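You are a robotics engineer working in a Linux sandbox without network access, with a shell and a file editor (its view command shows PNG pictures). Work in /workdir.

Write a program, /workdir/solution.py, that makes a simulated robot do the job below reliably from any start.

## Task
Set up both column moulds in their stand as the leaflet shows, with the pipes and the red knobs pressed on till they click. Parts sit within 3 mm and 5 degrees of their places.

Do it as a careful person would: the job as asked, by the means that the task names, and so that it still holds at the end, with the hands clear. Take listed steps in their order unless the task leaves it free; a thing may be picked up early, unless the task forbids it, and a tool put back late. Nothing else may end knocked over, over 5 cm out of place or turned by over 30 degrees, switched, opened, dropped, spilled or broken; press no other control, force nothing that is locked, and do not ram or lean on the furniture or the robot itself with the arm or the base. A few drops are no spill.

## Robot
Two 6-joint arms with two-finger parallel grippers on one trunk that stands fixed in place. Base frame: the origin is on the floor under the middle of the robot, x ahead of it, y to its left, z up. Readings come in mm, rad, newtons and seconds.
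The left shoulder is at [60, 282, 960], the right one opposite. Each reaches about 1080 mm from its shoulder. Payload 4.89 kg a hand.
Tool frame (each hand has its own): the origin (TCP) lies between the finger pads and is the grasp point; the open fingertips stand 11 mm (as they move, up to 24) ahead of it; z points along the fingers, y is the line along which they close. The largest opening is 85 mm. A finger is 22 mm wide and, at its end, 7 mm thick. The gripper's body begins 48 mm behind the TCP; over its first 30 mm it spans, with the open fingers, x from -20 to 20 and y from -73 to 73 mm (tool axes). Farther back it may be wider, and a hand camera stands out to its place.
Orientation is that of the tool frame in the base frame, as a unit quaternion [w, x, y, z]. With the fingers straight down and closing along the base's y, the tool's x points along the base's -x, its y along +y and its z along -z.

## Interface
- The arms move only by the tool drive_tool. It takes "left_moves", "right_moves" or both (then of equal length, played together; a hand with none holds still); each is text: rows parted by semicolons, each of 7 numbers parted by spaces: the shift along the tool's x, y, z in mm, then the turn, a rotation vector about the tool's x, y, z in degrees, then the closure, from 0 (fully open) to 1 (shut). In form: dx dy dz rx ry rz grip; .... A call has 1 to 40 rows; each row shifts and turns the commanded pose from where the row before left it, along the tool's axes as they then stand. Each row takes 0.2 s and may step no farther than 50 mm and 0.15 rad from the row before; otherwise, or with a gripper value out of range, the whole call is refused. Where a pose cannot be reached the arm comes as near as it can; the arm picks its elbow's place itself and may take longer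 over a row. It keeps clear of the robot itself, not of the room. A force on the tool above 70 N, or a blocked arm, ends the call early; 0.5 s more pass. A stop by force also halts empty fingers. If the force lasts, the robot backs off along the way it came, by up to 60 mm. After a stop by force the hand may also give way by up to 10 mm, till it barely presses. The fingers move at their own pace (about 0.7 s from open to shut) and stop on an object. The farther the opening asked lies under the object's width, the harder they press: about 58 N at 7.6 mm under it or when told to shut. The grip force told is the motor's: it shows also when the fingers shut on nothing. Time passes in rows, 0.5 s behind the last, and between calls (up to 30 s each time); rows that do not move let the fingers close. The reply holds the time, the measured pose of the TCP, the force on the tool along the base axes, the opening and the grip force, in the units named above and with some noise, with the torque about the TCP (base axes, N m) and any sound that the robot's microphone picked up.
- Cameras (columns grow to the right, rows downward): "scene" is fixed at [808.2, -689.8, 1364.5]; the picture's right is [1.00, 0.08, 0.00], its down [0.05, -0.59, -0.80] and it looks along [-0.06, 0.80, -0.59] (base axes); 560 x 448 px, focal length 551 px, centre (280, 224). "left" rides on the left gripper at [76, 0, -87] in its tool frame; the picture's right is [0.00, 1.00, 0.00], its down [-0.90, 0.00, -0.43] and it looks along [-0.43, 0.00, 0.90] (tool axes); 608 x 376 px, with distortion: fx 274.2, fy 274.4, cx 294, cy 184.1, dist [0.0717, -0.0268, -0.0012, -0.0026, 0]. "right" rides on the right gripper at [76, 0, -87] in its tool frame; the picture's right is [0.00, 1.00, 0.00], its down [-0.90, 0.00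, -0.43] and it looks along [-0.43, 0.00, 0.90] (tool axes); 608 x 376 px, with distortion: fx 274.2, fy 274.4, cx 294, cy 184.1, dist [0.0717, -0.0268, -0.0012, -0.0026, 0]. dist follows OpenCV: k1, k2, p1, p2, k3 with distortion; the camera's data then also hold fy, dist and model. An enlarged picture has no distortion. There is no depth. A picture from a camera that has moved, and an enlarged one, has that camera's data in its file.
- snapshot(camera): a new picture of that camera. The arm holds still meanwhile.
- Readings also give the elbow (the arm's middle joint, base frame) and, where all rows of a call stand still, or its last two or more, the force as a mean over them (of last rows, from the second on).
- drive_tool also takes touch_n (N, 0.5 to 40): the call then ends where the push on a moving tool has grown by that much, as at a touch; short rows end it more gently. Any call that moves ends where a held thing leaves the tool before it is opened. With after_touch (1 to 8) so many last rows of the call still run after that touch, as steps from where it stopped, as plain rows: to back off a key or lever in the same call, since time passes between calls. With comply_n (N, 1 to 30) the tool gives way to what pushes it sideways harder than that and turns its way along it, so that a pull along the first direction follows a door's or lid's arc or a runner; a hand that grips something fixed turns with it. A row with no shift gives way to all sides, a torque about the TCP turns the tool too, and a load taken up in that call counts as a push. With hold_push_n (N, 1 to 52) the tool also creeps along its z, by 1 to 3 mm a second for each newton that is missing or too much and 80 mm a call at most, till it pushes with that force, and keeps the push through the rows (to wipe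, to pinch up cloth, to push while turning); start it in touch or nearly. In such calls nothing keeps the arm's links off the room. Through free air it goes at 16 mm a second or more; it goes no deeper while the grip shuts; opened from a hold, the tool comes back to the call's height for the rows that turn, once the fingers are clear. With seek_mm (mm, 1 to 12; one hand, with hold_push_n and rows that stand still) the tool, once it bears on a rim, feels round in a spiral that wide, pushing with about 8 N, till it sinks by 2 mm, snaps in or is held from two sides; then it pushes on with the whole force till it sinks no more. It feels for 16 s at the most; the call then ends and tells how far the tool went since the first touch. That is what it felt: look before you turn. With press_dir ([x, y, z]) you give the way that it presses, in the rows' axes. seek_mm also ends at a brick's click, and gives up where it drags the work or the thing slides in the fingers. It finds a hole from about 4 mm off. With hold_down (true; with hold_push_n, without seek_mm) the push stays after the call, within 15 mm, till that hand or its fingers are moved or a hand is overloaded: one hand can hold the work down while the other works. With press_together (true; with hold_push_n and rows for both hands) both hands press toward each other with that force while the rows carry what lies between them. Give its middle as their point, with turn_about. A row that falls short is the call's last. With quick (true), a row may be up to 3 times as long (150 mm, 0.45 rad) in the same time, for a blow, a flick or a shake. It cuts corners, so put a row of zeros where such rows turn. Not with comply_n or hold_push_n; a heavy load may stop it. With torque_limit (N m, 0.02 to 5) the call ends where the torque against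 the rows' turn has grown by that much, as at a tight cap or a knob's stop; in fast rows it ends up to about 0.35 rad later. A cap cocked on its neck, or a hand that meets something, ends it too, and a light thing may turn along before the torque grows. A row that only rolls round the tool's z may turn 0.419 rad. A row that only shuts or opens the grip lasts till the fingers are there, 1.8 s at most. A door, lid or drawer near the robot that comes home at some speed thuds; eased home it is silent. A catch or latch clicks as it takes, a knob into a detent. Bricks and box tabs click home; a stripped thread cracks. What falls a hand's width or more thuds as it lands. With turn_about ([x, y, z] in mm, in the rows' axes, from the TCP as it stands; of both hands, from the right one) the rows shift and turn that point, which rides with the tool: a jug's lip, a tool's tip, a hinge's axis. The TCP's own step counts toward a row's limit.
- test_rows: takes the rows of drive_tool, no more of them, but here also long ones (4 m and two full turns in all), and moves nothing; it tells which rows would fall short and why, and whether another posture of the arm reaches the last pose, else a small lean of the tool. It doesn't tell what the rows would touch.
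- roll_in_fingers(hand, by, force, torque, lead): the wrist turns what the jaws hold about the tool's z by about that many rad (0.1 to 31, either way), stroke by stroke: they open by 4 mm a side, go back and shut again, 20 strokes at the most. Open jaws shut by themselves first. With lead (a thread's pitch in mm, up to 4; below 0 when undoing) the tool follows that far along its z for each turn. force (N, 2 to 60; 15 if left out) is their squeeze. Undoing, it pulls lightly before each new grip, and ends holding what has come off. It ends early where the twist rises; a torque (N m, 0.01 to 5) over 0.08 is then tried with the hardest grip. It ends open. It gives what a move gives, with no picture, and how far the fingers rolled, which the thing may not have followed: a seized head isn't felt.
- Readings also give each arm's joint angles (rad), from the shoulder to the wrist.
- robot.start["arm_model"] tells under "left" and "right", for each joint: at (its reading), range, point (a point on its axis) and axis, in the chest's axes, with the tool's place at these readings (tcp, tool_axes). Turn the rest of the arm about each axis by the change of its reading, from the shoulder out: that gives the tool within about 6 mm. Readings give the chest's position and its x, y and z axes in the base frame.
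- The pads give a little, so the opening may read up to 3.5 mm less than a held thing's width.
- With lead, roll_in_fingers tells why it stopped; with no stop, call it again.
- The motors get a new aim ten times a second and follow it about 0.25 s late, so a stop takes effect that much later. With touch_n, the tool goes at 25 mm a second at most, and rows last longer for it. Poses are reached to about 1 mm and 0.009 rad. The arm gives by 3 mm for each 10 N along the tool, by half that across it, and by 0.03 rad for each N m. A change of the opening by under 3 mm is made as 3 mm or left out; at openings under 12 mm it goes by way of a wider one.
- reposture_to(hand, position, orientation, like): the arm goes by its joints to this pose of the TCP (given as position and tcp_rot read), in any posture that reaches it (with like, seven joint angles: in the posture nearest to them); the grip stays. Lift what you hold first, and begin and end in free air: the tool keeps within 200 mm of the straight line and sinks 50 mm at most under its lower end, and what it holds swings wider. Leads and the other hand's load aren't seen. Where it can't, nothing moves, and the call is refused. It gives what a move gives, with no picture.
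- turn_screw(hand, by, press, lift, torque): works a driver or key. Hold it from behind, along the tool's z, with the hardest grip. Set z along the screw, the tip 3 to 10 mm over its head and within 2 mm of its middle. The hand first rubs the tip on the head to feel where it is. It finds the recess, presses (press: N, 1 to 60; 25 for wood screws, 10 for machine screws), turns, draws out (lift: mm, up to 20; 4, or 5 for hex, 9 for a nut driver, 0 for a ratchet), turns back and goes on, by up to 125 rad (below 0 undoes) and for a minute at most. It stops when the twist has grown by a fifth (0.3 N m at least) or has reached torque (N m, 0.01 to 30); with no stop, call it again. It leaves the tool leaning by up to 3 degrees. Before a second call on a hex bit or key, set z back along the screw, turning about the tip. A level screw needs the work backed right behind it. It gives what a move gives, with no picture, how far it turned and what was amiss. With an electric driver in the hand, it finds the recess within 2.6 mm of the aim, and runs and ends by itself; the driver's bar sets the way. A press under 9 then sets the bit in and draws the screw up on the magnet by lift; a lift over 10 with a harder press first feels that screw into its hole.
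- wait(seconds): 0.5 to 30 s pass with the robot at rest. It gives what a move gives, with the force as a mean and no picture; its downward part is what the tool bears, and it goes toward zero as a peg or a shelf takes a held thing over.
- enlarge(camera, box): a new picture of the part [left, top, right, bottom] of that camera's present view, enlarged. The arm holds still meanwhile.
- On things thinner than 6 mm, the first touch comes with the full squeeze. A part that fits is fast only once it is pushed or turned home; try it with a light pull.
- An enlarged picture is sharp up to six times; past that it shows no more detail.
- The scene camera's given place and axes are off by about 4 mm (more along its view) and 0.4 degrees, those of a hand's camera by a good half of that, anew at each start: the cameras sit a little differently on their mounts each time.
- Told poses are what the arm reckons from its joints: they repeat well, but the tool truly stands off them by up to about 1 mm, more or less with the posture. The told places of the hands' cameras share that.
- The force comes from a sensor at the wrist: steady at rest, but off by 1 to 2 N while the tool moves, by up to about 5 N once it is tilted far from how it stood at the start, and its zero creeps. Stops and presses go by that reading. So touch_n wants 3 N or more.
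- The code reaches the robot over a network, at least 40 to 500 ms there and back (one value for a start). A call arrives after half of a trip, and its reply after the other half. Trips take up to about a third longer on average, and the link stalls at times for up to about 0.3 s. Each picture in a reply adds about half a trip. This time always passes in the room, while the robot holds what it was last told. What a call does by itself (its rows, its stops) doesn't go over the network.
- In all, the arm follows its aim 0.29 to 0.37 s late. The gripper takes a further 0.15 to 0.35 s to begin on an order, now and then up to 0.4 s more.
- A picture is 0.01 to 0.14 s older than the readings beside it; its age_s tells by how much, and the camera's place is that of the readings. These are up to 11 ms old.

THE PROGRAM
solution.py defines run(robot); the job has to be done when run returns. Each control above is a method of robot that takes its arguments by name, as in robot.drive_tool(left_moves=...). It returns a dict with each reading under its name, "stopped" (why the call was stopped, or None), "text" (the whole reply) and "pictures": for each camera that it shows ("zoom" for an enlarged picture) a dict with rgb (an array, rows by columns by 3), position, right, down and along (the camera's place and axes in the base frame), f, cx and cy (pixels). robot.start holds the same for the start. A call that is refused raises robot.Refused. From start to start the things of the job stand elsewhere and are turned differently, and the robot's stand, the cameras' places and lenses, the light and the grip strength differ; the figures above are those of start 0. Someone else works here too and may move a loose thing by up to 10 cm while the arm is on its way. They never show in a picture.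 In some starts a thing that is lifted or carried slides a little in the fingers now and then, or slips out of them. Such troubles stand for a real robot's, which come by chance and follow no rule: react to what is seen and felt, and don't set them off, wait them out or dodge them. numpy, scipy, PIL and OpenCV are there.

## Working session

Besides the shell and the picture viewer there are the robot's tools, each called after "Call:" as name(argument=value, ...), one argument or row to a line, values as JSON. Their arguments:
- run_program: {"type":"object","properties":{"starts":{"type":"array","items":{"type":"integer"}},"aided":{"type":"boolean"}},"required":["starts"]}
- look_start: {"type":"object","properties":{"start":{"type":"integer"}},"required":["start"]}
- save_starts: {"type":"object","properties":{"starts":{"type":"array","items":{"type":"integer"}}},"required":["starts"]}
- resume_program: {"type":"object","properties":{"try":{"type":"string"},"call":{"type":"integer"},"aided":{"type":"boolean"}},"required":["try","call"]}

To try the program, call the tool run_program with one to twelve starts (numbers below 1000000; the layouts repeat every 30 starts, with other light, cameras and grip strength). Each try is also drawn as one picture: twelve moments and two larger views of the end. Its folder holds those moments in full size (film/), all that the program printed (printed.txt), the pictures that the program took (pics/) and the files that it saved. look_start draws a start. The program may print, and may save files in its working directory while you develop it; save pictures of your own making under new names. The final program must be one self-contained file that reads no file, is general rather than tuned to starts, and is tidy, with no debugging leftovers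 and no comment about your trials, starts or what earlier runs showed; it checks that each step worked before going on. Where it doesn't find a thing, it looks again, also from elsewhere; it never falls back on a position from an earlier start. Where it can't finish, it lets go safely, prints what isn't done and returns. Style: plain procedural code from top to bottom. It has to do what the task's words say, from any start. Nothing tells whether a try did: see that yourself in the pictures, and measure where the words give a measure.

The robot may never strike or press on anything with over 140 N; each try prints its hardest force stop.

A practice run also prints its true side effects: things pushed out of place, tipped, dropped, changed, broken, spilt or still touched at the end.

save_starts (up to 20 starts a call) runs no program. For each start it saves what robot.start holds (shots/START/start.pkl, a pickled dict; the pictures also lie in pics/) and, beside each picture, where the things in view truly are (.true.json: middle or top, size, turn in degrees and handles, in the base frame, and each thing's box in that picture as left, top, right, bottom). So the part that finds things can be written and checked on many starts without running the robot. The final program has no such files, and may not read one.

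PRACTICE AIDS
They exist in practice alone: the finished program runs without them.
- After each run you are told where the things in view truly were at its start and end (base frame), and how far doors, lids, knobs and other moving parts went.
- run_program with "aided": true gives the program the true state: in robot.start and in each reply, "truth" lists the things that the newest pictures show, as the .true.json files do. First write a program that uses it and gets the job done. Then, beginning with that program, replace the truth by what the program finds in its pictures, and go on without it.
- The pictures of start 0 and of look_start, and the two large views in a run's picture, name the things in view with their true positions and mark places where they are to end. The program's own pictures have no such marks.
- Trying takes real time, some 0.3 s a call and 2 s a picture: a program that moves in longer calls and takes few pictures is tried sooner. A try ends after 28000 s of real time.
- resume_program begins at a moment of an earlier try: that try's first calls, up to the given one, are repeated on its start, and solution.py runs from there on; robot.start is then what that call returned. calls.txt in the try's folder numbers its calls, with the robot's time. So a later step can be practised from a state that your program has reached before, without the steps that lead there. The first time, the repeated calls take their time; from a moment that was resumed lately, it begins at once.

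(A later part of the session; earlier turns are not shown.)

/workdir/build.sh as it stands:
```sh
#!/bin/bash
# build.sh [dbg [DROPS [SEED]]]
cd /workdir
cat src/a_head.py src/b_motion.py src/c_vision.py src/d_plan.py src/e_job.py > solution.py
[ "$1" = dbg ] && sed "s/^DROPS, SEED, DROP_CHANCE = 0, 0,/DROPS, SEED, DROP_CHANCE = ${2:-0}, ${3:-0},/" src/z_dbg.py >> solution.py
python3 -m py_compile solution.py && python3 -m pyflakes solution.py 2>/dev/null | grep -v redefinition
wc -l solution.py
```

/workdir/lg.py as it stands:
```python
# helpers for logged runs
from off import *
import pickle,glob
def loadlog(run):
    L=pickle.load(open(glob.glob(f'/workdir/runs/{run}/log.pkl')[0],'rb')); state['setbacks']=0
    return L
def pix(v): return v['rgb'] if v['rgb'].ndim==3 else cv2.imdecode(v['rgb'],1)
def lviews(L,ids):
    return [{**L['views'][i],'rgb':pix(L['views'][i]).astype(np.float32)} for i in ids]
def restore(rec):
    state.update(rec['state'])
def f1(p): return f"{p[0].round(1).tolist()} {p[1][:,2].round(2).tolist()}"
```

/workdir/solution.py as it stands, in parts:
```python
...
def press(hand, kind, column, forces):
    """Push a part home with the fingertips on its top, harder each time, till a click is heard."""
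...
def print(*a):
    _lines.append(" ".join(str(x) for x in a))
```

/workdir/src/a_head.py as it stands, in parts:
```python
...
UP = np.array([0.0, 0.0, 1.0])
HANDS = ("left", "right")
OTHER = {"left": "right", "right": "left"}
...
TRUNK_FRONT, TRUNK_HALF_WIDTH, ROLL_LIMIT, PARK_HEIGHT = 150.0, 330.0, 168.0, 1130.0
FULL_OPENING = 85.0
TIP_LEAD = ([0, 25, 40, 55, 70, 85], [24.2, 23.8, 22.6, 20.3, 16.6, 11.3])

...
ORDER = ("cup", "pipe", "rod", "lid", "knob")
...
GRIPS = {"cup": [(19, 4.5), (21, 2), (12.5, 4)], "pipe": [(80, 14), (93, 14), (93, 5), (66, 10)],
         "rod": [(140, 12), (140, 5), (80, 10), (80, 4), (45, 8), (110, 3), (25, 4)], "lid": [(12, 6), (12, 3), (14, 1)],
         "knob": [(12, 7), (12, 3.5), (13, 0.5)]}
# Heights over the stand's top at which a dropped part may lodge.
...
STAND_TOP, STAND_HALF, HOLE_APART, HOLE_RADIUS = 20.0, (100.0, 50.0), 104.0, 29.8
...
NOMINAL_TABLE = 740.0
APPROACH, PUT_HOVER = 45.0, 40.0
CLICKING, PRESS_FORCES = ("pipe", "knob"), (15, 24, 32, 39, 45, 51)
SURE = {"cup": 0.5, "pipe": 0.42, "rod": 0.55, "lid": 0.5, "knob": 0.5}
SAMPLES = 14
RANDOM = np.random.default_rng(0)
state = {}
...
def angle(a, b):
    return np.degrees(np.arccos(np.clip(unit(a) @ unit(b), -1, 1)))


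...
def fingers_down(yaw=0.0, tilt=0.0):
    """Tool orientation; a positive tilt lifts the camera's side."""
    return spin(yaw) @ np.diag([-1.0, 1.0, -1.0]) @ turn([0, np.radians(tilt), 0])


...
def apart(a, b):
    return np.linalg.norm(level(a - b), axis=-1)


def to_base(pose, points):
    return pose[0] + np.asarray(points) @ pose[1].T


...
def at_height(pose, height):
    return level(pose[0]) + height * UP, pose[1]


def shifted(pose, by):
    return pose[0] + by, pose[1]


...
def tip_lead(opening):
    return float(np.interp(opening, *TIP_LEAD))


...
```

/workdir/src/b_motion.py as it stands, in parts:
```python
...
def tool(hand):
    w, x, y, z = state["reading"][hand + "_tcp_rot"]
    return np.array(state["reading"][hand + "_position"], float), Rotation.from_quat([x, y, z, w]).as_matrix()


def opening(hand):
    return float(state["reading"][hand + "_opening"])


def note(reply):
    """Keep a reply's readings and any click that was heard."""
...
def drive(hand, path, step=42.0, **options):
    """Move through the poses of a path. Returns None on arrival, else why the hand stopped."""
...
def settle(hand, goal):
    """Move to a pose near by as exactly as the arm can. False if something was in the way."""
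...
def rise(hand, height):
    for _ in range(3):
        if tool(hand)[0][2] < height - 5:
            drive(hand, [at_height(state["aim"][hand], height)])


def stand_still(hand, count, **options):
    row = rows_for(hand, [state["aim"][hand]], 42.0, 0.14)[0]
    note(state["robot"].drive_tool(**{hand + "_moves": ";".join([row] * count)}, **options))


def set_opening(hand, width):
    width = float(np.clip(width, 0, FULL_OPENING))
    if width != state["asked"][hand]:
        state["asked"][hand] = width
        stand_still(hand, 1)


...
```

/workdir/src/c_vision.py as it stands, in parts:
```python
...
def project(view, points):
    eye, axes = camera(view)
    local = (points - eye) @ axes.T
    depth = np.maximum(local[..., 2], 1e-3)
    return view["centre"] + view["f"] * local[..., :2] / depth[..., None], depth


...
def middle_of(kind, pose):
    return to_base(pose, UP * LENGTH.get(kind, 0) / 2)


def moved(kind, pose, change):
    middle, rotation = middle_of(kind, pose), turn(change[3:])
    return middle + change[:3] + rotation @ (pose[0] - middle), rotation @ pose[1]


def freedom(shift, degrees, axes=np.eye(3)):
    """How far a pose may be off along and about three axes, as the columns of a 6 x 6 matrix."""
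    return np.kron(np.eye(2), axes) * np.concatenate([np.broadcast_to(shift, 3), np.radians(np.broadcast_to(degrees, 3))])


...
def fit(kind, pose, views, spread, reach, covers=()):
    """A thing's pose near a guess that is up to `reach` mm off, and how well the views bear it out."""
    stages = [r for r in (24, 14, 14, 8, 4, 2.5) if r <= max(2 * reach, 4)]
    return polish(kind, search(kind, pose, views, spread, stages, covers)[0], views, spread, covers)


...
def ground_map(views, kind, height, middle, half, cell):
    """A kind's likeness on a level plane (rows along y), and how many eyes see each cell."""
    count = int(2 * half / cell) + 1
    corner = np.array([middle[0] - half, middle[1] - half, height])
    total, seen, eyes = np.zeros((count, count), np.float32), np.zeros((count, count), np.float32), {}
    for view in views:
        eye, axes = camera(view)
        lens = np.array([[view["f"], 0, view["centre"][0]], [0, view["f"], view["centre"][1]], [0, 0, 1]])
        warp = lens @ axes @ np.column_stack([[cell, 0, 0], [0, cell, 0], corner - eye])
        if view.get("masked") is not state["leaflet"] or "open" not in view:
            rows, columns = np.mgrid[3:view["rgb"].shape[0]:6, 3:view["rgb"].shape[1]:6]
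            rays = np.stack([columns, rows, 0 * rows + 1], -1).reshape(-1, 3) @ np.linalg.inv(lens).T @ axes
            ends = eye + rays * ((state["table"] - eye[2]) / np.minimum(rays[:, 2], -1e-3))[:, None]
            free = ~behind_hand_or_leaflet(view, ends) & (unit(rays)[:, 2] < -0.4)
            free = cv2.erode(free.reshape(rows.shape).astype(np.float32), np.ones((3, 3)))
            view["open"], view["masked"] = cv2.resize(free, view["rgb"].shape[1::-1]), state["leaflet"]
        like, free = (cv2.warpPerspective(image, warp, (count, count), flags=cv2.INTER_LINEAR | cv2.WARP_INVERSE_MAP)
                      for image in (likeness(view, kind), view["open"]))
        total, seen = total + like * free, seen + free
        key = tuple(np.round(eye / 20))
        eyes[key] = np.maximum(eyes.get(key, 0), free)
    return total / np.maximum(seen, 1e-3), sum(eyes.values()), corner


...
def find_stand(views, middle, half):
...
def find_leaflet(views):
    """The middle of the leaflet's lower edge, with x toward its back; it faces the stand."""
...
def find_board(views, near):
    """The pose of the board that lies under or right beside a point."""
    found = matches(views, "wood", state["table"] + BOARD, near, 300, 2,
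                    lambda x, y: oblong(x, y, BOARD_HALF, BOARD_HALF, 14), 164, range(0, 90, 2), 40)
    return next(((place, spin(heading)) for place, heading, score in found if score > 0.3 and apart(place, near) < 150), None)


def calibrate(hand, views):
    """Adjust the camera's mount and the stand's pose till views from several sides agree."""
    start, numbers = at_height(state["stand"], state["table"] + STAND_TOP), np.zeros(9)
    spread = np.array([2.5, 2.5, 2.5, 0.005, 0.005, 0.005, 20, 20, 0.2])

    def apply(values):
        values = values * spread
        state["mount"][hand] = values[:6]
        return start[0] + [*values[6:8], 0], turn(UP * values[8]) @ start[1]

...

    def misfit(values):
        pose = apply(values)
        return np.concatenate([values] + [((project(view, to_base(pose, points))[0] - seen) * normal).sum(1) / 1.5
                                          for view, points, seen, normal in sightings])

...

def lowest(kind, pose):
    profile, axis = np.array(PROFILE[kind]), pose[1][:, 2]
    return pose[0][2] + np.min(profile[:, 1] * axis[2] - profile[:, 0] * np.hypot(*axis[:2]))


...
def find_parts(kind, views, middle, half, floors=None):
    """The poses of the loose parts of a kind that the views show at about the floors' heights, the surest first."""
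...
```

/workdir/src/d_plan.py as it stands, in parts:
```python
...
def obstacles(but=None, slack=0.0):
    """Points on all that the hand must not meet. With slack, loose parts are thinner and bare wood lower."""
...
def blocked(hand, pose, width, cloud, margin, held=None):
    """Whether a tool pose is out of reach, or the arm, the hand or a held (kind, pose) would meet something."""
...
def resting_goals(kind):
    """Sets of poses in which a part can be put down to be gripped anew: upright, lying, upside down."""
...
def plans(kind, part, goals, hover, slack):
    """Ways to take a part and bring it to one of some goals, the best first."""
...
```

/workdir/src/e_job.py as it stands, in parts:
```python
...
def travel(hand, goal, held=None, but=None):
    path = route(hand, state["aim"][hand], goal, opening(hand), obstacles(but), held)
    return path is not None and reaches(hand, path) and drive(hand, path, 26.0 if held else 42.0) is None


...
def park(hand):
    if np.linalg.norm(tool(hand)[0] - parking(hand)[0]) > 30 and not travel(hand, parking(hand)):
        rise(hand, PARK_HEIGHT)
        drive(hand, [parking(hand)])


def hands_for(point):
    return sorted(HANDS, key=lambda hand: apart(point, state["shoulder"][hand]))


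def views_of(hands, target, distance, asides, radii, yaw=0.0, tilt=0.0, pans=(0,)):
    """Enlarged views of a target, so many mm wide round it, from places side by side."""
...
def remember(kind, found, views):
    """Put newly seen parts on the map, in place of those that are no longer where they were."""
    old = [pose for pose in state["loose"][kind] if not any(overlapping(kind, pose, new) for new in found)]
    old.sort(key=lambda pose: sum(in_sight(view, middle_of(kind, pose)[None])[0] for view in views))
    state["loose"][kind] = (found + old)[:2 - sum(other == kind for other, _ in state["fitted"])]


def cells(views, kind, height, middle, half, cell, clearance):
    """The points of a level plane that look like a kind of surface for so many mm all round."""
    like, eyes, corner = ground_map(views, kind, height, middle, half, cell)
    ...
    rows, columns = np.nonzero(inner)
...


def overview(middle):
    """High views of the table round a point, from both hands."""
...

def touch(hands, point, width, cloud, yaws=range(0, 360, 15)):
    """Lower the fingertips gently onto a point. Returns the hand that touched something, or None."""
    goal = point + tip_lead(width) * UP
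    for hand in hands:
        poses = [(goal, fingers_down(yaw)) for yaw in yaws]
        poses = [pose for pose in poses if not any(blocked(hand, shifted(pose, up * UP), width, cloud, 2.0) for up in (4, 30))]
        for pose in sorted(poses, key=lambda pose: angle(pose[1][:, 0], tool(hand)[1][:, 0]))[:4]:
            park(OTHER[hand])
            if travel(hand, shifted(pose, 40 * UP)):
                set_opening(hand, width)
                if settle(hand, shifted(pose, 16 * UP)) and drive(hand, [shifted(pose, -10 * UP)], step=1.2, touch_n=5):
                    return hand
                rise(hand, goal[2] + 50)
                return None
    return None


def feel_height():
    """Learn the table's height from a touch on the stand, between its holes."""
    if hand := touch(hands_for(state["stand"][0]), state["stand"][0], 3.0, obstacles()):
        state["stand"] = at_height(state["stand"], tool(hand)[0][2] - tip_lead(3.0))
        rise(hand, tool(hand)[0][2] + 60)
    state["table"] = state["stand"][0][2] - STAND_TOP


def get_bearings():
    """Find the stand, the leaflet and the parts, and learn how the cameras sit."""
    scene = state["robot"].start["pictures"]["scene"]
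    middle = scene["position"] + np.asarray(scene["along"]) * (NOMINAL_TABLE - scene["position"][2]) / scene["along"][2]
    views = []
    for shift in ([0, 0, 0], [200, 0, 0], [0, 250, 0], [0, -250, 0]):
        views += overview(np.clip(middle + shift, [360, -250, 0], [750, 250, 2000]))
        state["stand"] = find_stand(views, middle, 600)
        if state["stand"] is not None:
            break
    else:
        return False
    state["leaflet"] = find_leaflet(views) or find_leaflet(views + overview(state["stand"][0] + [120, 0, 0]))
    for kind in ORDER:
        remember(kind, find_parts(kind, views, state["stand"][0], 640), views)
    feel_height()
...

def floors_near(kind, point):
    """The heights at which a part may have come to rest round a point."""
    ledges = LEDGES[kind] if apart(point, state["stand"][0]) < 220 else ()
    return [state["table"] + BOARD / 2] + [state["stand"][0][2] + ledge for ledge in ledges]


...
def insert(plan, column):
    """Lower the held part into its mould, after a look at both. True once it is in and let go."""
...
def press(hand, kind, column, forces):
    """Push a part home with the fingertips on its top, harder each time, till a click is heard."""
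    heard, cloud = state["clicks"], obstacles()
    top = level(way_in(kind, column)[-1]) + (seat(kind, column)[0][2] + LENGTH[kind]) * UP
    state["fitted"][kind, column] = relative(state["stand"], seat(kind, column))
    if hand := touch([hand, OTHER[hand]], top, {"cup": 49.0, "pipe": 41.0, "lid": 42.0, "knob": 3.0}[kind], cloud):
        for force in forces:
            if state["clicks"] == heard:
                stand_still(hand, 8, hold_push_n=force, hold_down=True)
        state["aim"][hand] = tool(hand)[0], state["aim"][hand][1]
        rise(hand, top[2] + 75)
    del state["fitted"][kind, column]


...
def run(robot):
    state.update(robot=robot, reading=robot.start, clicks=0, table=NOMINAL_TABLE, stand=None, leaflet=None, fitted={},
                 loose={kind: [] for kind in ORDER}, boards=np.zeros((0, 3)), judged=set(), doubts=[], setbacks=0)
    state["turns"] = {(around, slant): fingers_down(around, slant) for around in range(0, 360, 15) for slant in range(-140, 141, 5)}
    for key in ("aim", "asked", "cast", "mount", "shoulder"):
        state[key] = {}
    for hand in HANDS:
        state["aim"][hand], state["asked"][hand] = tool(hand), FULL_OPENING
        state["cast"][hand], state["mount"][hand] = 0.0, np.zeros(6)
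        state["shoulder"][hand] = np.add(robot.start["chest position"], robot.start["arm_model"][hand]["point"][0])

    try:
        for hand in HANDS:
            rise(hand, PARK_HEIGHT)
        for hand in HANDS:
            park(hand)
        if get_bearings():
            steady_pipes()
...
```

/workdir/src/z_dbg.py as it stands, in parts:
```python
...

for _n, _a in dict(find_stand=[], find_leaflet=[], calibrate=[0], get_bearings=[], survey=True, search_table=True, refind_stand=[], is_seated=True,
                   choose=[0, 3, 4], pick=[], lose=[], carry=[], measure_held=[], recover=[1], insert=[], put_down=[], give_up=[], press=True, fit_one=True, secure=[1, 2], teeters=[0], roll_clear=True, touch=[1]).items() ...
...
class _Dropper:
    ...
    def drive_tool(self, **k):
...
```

```bash
cd /workdir
grep -E "\b32[0-9]\.[0-9] s" runs/023_start62/calls.txt; cp solution.py tmp/keep.py
cat src/a_head.py src/b_motion.py > solution.py; cat >> solution.py <<'E'


def run(robot):
    state.update(robot=robot, reading=robot.start, clicks=0, aim={}, asked={})
    for hand in HANDS:
        state["aim"][hand], state["asked"][hand] = tool(hand), opening(hand)
    h = "left"
    def show(t): print(t, state["reading"]["time"], tool(h)[0], state["reading"][h + "_force"], state["reading"][h + "_moment"], opening(h), state["clicks"], state["reading"]["stopped"])
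    show("start")
    rise(h, 930)
    R = tool(h)[1]
    R = min((fingers_down(y) for y in (0, 180)), key=lambda r: angle(r[:, 0], R[:, 0]))
    set_opening(h, 85)
    p = np.array([677.5, 45.3, 862.5])
    drive(h, [(p + 60 * UP, R)])
    drive(h, [(p - 20 * UP, R)], step=4, touch_n=6); show("astride")
    drive(h, [(p - 80 * UP, R)], step=1.2, touch_n=5); show("touch")
    robot.snapshot(camera="left")
    for force in PRESS_FORCES:
        if not state["clicks"]:
            stand_still(h, 8, hold_push_n=force, hold_down=True); show(force)
    state["aim"][h] = tool(h)[0], state["aim"][h][1]
    rise(h, 940); show("up")
E
```

```text
217 321.2 s drive_tool
218 322.8 s drive_tool
219 322.9 s test_rows
220 324.2 s drive_tool
221 325.7 s drive_tool
222 328.5 s drive_tool
```

Call:
resume_program(
  try="023_start62",
  call=218,
)

```text
start 62: the program ran to its end; ended at 351 s after 12 calls; force stops 0; side effects: none; picture: runs/024_start62/film.png
truly, at the start (base frame, mm): column stand middle [625.0, 48.0, 750.0], turned -2.0 degrees; end cup middle [550.0, 410.0, 761.0], turned -70.0 degrees; pull rod middle [644.0, -102.0, 826.0], turned 166.0 degrees; guide lid middle [565.0, -135.0, 758.0], turned -92.0 degrees; end cup middle [572.0, 327.0, 761.0], turned -58.0 degrees; pull rod middle [652.0, -242.0, 826.0], turned -92.0 degrees; guide lid middle [463.0, -118.0, 758.0], turned -151.0 degrees; column pipe middle [698.0, 431.0, 774.0], turned 176.0 degrees; pull knob middle [633.0, -342.0, 751.0], turned -113.0 degrees; column pipe middle [644.0, 378.0, 774.0], turned 17.0 degrees; pull knob middle [479.0, -236.0, 760.0], turned 88.0 degrees; rod board middle [568.0, -187.0, 744.0], turned -92.0 degrees; pipe board middle [617.0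, 379.0, 744.0], turned -70.0 degrees; face cloth middle [761.0, -507.0, 760.0], its own corners [[781.0, -433.0, 745.0], [705.0, -496.0, 743.0], [739.0, -650.0, 743.0], [858.0, -446.0, 745.0]], 35% lying open; column mould leaflet middle [910.0, 70.0, 873.0], turned -93.0 degrees
truly, at the end (base frame, mm): column stand middle [625.0, 48.0, 750.0], turned -2.0 degrees; end cup middle [677.0, 46.0, 760.0], turned -91.0 degrees; pull rod middle [644.0, -102.0, 826.0], turned 166.0 degrees; guide lid middle [565.0, -135.0, 758.0], turned -92.0 degrees; end cup middle [573.0, 50.0, 760.0], turned -83.0 degrees; pull rod middle [652.0, -242.0, 826.0], turned -92.0 degrees; guide lid middle [463.0, -118.0, 758.0], turned -151.0 degrees; column pipe middle [677.0, 46.0, 807.0], turned -136.0 degrees; pull knob middle [633.0, -342.0, 751.0], turned -113.0 degrees; column pipe middle [645.0, 378.0, 774.0], turned 17.0 degrees; pull knob middle [479.0, -236.0, 760.0], turned 88.0 degrees; column mould leaflet middle [910.0, 70.0, 873.0], turned -93.0 degrees; rod board middle [568.0, -187.0, 744.0], turned -92.0 degrees; pipe board middle [617.0, 379.0, 744.0], turned -70.0 degrees
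start 322.8 [678.4  45.8 912. ] [-0.2, -0.4, -0.8] [0.04, -0.03, 0.0] 68.3 0 None
astride 332.1 [677.6  45.2 842.1] [0.0, 0.4, 0.3] [-0.06, -0.01, 0.01] 85.3 0 None
touch 338.6 [678.2  44.7 811.6] [0.0, 0.4, 1.0] [-0.06, 0.0, 0.01] 85.3 0 stopped in row 29 (left hand): the force on the tool changed by as much as was asked; the commanded pose now lies on the row's line, as far along as the tool got
15 341.0 [679.   44.5 811.3] [-0.3, 1.9, 16.1] [-0.07, -0.01, 0.02] 85.3 0 None
24 343.4 [679.4  44.4 811.2] [-0.8, 1.9, 24.0] [0.07, 0.02, 0.02] 85.3 0 None
32 345.7 [679.9  44.6 811. ] [-1.6, 1.7, 32.1] [0.06, 0.12, 0.02] 85.3 0 None
39 348.0 [679.8  44.5 809.8] [-3.4, 4.4, 40.0] [-0.04, -0.06, 0.01] 85.3 1 None
up 351.3 [677.8  44.7 939.9] [-0.2, 0.0, -0.9] [0.0, -0.04, -0.02] 85.3 1 None
```

```bash
cd /workdir; python3 - <<'E'
import sys; sys.path.insert(0,'/workdir')
from lg import *
L=loadlog('023_start71')
state["turns"] = {(around, slant): fingers_down(around, slant) for around in range(0, 360, 15) for slant in range(-140, 141, 5)}
rs=[r for r in L['finds'] if r['kind']=='knob' and r['half']==220 and r['floors'] and apart(r['middle'],np.array([277,-54,0]))<10]
for grips in (GRIPS['knob'], GRIPS['knob']+[(10.5,1)]):
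  GRIPS['knob']=grips
  for r in rs[::2]:
    restore(r); part=r['out'][0]; state['loose']['knob']=[part]
    print(state['table'].round(1),f1(part),[sum(1 for _ in zip(plans('knob',part,g,PUT_HOVER,0.),range(50))) for g in resting_goals('knob')])
E
```

```text
740.1 [277.3, -53.8, 761.3] [-0.0, 0.0, -1.0] [0, 0, 0]
740.1 [277.2, -53.8, 761.6] [-0.0, 0.0, -1.0] [0, 0, 0]
740.1 [277.4, -53.6, 761.2] [0.0, 0.0, -1.0] [0, 0, 0]
740.1 [277.1, -54.4, 762.2] [0.02, -0.03, -1.0] [0, 9, 21]
740.1 [277.3, -53.8, 761.3] [-0.0, 0.0, -1.0] [0, 43, 50]
740.1 [277.2, -53.8, 761.6] [-0.0, 0.0, -1.0] [0, 50, 50]
740.1 [277.4, -53.6, 761.2] [0.0, 0.0, -1.0] [0, 42, 50]
740.1 [277.1, -54.4, 762.2] [0.02, -0.03, -1.0] [0, 50, 50]
```

```bash
cd /workdir; python3 - <<'E'
def sub(a,b):
    global s
    assert s.count(a)==1,a
    s=s.replace(a,b)
p='src/a_head.py'; s=open(p).read()
sub('''(12, 3.5), (13, 0.5)]}''','''(12, 3.5), (13, 0.5), (10.5, 1)]}''')
sub('''FULL_OPENING = 85.0
''','''FULL_OPENING, PALM_LEAD = 85.0, -51.0
''')
sub('''CLICKING, PRESS_FORCES = ("pipe", "knob"), (15, 24, 32, 39, 45, 51)
''','''CLICKING, PRESS_FORCES = ("pipe", "knob"), (15, 24, 32, 39, 45, 51)
PRESS_OPENING = {"cup": 49.0, "pipe": FULL_OPENING, "lid": 42.0, "knob": 3.0}
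''')
open(p,'w').write(s)
p='src/b_motion.py'; s=open(p).read()
sub('''    note(state["robot"].drive_tool(**{hand + "_moves": ";".join([row] * count)}, **options))
''','''    return note(state["robot"].drive_tool(**{hand + "_moves": ";".join([row] * count)}, **options))["stopped"]
''')
open(p,'w').write(s)
p='src/c_vision.py'; s=open(p).read()
sub('''def calibrate(hand, views):
    """Adjust the camera's mount and the stand's pose till views from several sides agree."""''','''def calibrate(hand, far, near):
    """Adjust the camera's mount and the stand's pose till views from several sides agree. False if they don't."""''')
sub('''    for view in views:
        pose, support = fit("stand", state["stand"], [view], freedom(4''','''    for view in far + near:
        pose, support = fit("stand", state["stand"], [view], freedom(4''')
old=s[s.index('    def misfit(values):'):s.index('def lowest(')]
sub(old,'''    def misfits(values):
        pose = apply(values)
        return [((project(view, to_base(pose, points))[0] - seen) * normal).sum(1) for view, points, seen, normal in sightings]

    if sum(sighting[0] is view for sighting in sightings for view in near) < 3:
        return False
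    numbers = least_squares(lambda values: np.concatenate([1.5 * values] + misfits(values)), numbers).x
    state["stand"] = apply(numbers)
    print("CAL", hand, len(sightings), np.round([np.abs(errors).mean() for errors in misfits(numbers)], 2), numbers.round(1))
    return max(np.abs(errors).mean() for errors in misfits(numbers)) < 1.5


''')
open(p,'w').write(s)
p='src/e_job.py'; s=open(p).read()
old=s[s.index('def touch(hands'):s.index('def floors_near(')]
sub(old,'''def touch(hands, point, width, cloud, yaws=range(0, 360, 15)):
    """Lower the fingertips, or the palm of the wide open hand, gently onto a point. Returns the hand if it touched."""
    goal = point + (PALM_LEAD if width == FULL_OPENING else tip_lead(width)) * UP
    clear = point[2] + tip_lead(width) + 40
    for hand in hands:
        poses = [(goal, fingers_down(yaw)) for yaw in yaws]
        poses = [pose for pose in poses if not any(blocked(hand, shifted(pose, up * UP), width, cloud, 2.0) for up in (4, 30))]
        for pose in sorted(poses, key=lambda pose: angle(pose[1][:, 0], tool(hand)[1][:, 0]))[:4]:
            park(OTHER[hand])
            if travel(hand, at_height(pose, clear)):
                set_opening(hand, width)
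                if settle(hand, shifted(pose, 16 * UP)) and drive(hand, [shifted(pose, -10 * UP)], step=1.2, touch_n=5):
                    return hand
                rise(hand, clear + 10)
                return None
    return None


def find_things():
    """Put the stand, the leaflet, the parts and the bare mat on the map. Returns the views that show them."""
    scene = state["robot"].start["pictures"]["scene"]
    middle = scene["position"] + np.asarray(scene["along"]) * (NOMINAL_TABLE - scene["position"][2]) / scene["along"][2]
    views = []
    for shift in ([0, 0, 0], [200, 0, 0], [0, 250, 0], [0, -250, 0]):
        views += overview(np.clip(middle + shift, [360, -250, 0], [750, 250, 2000]))
        state["stand"] = find_stand(views, middle, 600)
        if state["stand"] is not None:
            break
    else:
        return []
    state["leaflet"] = find_leaflet(views) or find_leaflet(views + overview(state["stand"][0] + [120, 0, 0]))
    for kind in ORDER:
        remember(kind, find_parts(kind, views, state["stand"][0], 640), views)
    return views


def gauge(views):
    """Learn the table's height by touching the stand, then how the cameras sit. False if the stand has moved."""
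    hand = touch(hands_for(state["stand"][0]), state["stand"][0], 3.0, obstacles())
    if hand is None:
        return False
    state["stand"] = at_height(state["stand"], tool(hand)[0][2] - tip_lead(3.0))
    state["table"] = state["stand"][0][2] - STAND_TOP
    rise(hand, tool(hand)[0][2] + 60)
    for hand in HANDS[::-1]:
        near = views_of([hand], state["stand"][0], 330, [-110, 110], [105])
        for yaw, tilt in ((-70, -5), (0, 25), (70, -5)):
            near += views_of([hand], state["stand"][0], 200, [0], [90], yaw, tilt)
        if not calibrate(hand, [view for view in views if view["hand"] == hand], near):
            return False
    return True


def get_bearings():
    """Map the table and calibrate on the stand; begin anew if the two don't agree."""
    for _ in range(4):
        state.update(table=NOMINAL_TABLE, mount={hand: np.zeros(6) for hand in HANDS})
        views = find_things()
        if not views:
            return False
        if gauge(views):
            break
    state["mat"] = cells(views, "mat", state["table"], state["stand"][0], 480, 10, 40)
    pipes = [middle_of("pipe", pipe) for pipe in state["loose"]["pipe"]]
    state["pipe board"] = find_board(views, np.mean(pipes, 0)) if pipes else None
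    return True


''')
sub('''    """Push a part home with the fingertips on its top, harder each time, till a click is heard."""''','''    """Push a part home from above, harder each time, till a click is heard."""''')
sub('''top, {"cup": 49.0, "pipe": 41.0, "lid": 42.0, "knob": 3.0}[kind], cloud):
        for force in forces:
            if state["clicks"] == heard:
                stand_still(hand, 8, hold_push_n=force, hold_down=True)
''','''top, PRESS_OPENING[kind], cloud):
        for force in forces:
            if state["clicks"] > heard or stand_still(hand, 8, hold_push_n=force, hold_down=True):
                break
''')
sub('''clicks=0, table=NOMINAL_TABLE, stand=None''','''clicks=0, table=NOMINAL_TABLE, stand=None''')
sub('''    for key in ("aim", "asked", "cast", "mount", "shoulder"):''','''    for key in ("aim", "asked", "cast", "shoulder"):''')
sub('''        state["aim"][hand], state["asked"][hand] = tool(hand), FULL_OPENING
        state["cast"][hand], state["mount"][hand] = 0.0, np.zeros(6)
''','''        state["aim"][hand], state["asked"][hand], state["cast"][hand] = tool(hand), FULL_OPENING, 0.0
''')
sub('''"""Put the stand, the leaflet, the parts and the bare mat on the map.''','''"""Put the stand, the leaflet and the parts on the map.''')
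open(p,'w').write(s)
E
cat > t20.py <<'E'
# re-run calibration on logged runs
from lg import *
import sys
for f in sorted(sum([glob.glob(f'/workdir/runs/{p}/log.pkl') for p in sys.argv[1].split(',')],[])):
    run=f.split('/')[-2]; L=loadlog(run); r=L['finds'][0]; restore(r); n=len(r['views'])
    state['table']=L['state']['table']; state['stand']=at_height(state['stand'],state['table']+20)
    vs=lviews(L,range(n+10)); print(run)
    for h in HANDS[::-1]:
        if not calibrate(h,[v for v in vs[:n] if v['hand']==h],[v for v in vs[n:] if v['hand']==h][:5]): print('  FALSE',h)
E
python3 t20.py '023_*,021_*' | sed 's/  */ /g' | cut -c1-150
```

```text
021_start31
CAL right 11 [0.36 0.57 0.75 0.98 0.27 0.25 0.28 0.26 0.31 0.43 0.25] [ 0.3 0.1 0. 0.4 -0.3 -0.7 -0. -0. -0. ]
CAL left 11 [0.41 0.51 0.39 0.43 0.34 0.36 0.38 0.26 0.28 0.39 0.22] [-0.7 0.1 0.4 -0.1 -0.4 -0.3 -0. 0.1 0. ]
021_start33
CAL right 11 [0.37 0.62 0.58 0.56 0.31 0.31 0.32 0.28 0.27 0.35 0.28] [-0.2 -0.5 -0.2 0.3 0. -0.6 -0. -0. -0. ]
CAL left 11 [0.22 0.51 0.36 0.32 0.24 0.28 0.28 0.27 0.3 0.26 0.16] [ 1.1 0.5 0.8 -0. -0.7 -0.3 0.1 -0. -0. ]
021_start35
CAL right 11 [0.27 0.38 0.43 0.48 0.4 0.41 0.28 0.27 0.27 0.36 0.18] [ 0.2 0.1 0. -1.7 0.1 0.8 0. -0. 0. ]
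CAL left 11 [0.24 0.34 0.36 0.38 0.3 0.29 0.21 0.24 0.28 0.28 0.2 ] [-0. 0.5 0.4 -0.9 0.5 0.2 -0.1 -0. -0. ]
021_start36
CAL right 11 [0.42 0.52 0.5 0.55 0.28 0.25 0.31 0.28 0.25 0.26 0.24] [ 0.4 -0. 0.6 -0.1 -0.4 1.4 -0.2 0. 0. ]
CAL left 11 [0.29 0.35 0.36 0.36 0.46 0.5 0.31 0.24 0.25 0.4 0.19] [ 0.1 -0.4 -0.6 -0.8 -0.7 -0.4 0. 0.1 0. ]
021_start38
CAL right 10 [0.43 0.79 1.26 0.31 0.34 0.28 0.4 0.36 0.52 0.27] [ 1.2 0. -1.5 0.3 0.2 0.7 -0. 0.1 0. ]
CAL left 10 [0.2 0.67 0.67 0.16 0.15 0.23 0.25 0.24 0.26 0.18] [-0.5 0.5 0.6 0.6 -0.6 -0.3 0.1 0. -0. ]
021_start40
CAL right 11 [0.31 0.53 0.56 1.68 0.54 0.46 0.31 0.34 0.23 0.36 0.33] [ 0.5 -1. 1.2 -0.5 -0.6 -0.8 -0.1 0.1 -0. ]
 FALSE right
CAL left 11 [0.16 0.4 0.58 0.58 0.32 0.32 0.21 0.25 0.3 0.32 0.16] [-0.4 -0.4 0.5 0.2 -1. -0.4 0. -0.1 0. ]
021_start41
CAL right 11 [0.36 0.6 0.81 0.87 0.29 0.28 0.32 0.26 0.26 0.28 0.23] [ 0.7 -0.4 1.2 0.8 -0.6 -0.6 -0.1 0.2 -0. ]
CAL left 10 [0.25 0.65 0.53 0.24 0.26 0.3 0.24 0.23 0.3 0.22] [ 0.6 -0.3 -1.1 0.2 -0.2 -0.3 -0. -0. 0. ]
021_start42
CAL right 10 [0.48 0.47 0.64 0.5 0.51 0.36 0.24 0.29 0.27 0.26] [ 1.2 0. -1.2 -0.2 -0.5 0.1 -0.1 0.1 0. ]
CAL left 10 [0.27 0.72 0.75 0.27 0.3 0.26 0.27 0.27 0.32 0.21] [-0.4 -0.1 0.9 0.9 -0.5 0.1 -0. -0.1 0. ]
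023_start43
 FALSE right
 FALSE left
023_start47
CAL right 11 [0.44 1.33 0.59 1.16 0.35 0.35 0.3 0.33 0.29 0.35 0.31] [-0.5 0.1 -0.3 -0.3 -0.3 0.3 0.2 0.1 -0. ]
CAL left 10 [0.31 0.53 0.48 0.38 0.33 0.3 0.25 0.26 0.29 0.17] [ 0.6 0.5 0.1 0.2 -0.3 0.4 -0.1 0. 0. ]
023_start49
CAL right 8 [0.42 0.5 0.5 0.36 0.29 0.26 0.24 0.33] [-0.8 -0.2 2.9 -0.1 -0.2 0.3 0.1 -0. 0. ]
CAL left 12 [0.26 0.39 0.35 0.47 0.47 0.31 0.37 0.29 0.32 0.28 0.32 0.22] [ 0.3 0.5 -0.3 0.5 -0. -0.1 0.1 0. -0. ]
023_start60
CAL right 11 [0.2 0.22 0.27 0.32 0.2 0.2 0.18 0.24 0.32 0.33 0.19] [ 0.5 0.8 -1.3 1.5 -0.7 -0.2 0.1 0.2 -0. ]
CAL left 11 [0.16 0.37 0.25 0.26 0.22 0.24 0.34 0.19 0.22 0.32 0.25] [-0.6 -0.3 1. 0.2 0. -0.3 0. 0. -0. ]
023_start62
CAL right 11 [0.3 0.18 0.63 0.72 0.39 0.39 0.3 0.33 0.27 0.36 0.28] [ 0. -0.7 0.6 1.5 0.5 -0. 0.2 0.1 0. ]
CAL left 10 [0.35 0.34 0.32 0.29 0.31 0.3 0.23 0.3 0.34 0.19] [ 0. 0.3 0.7 -0.1 -0.8 -0.4 -0.1 -0. -0. ]
023_start66
CAL right 10 [0.24 0.41 0.55 0.23 0.18 0.28 0.22 0.22 0.25 0.26] [-0.1 -0.1 -0. 1.7 -1. -0.4 -0. 0.1 0. ]
CAL left 11 [0.22 0.4 0.47 0.47 0.36 0.31 0.25 0.27 0.25 0.28 0.23] [-0. -0.3 1.7 0.1 -0.5 0.4 0. 0. -0. ]
023_start70
CAL right 7 [0.39 0.18 0.31 0.24 0.21 0.34 0.23] [ 0.5 0.3 0.5 -0.2 0.8 -0.6 0.1 -0.2 -0. ]
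CAL left 11 [0.32 0.31 0.58 0.65 0.33 0.37 0.3 0.27 0.34 0.41 0.18] [-0.9 0.8 -0.5 0.7 0.6 -0.5 0. -0. -0. ]
023_start71
CAL right 11 [0.35 0.85 0.6 0.94 0.25 0.23 0.3 0.24 0.23 0.23 0.27] [ 0.2 -0.3 -0.2 0.4 -0.3 -0.3 0. 0.1 -0. ]
CAL left 11 [0.33 0.55 0.5 0.48 0.23 0.25 0.23 0.21 0.22 0.38 0.22] [ 0.5 0.3 1.6 0.4 -0.6 0.2 -0. 0.1 0. ]
```

```bash
cd /workdir; python3 - <<'E'
def sub(a,b):
    global s
    assert s.count(a)==1,a
    s=s.replace(a,b)
p='src/c_vision.py'; s=open(p).read()
i=s.index('    print("CAL"'); s=s[:i]+s[s.index('\n',i)+1:]
sub('''    return max(np.abs(errors).mean() for errors in misfits(numbers)) < 1.5''','''    return np.median([np.abs(errors).mean() for errors in misfits(numbers)]) < 0.7''')
open(p,'w').write(s)
p='src/e_job.py'; s=open(p).read()
sub('''    for hand in HANDS[::-1]:
        near =''','''    agreed = True
    for hand in HANDS[::-1]:
        near =''')
sub('''        if not calibrate(hand, [view for view in views if view["hand"] == hand], near):
            return False
    return True
''','''        agreed &= calibrate(hand, [view for view in views if view["hand"] == hand], near)
    return agreed
''')
open(p,'w').write(s)
p='src/z_dbg.py'; s=open(p).read()
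sub("get_bearings=[],","get_bearings=[], gauge=[],")
open(p,'w').write(s)
E
./build.sh dbg
```

```text
1851 solution.py
```

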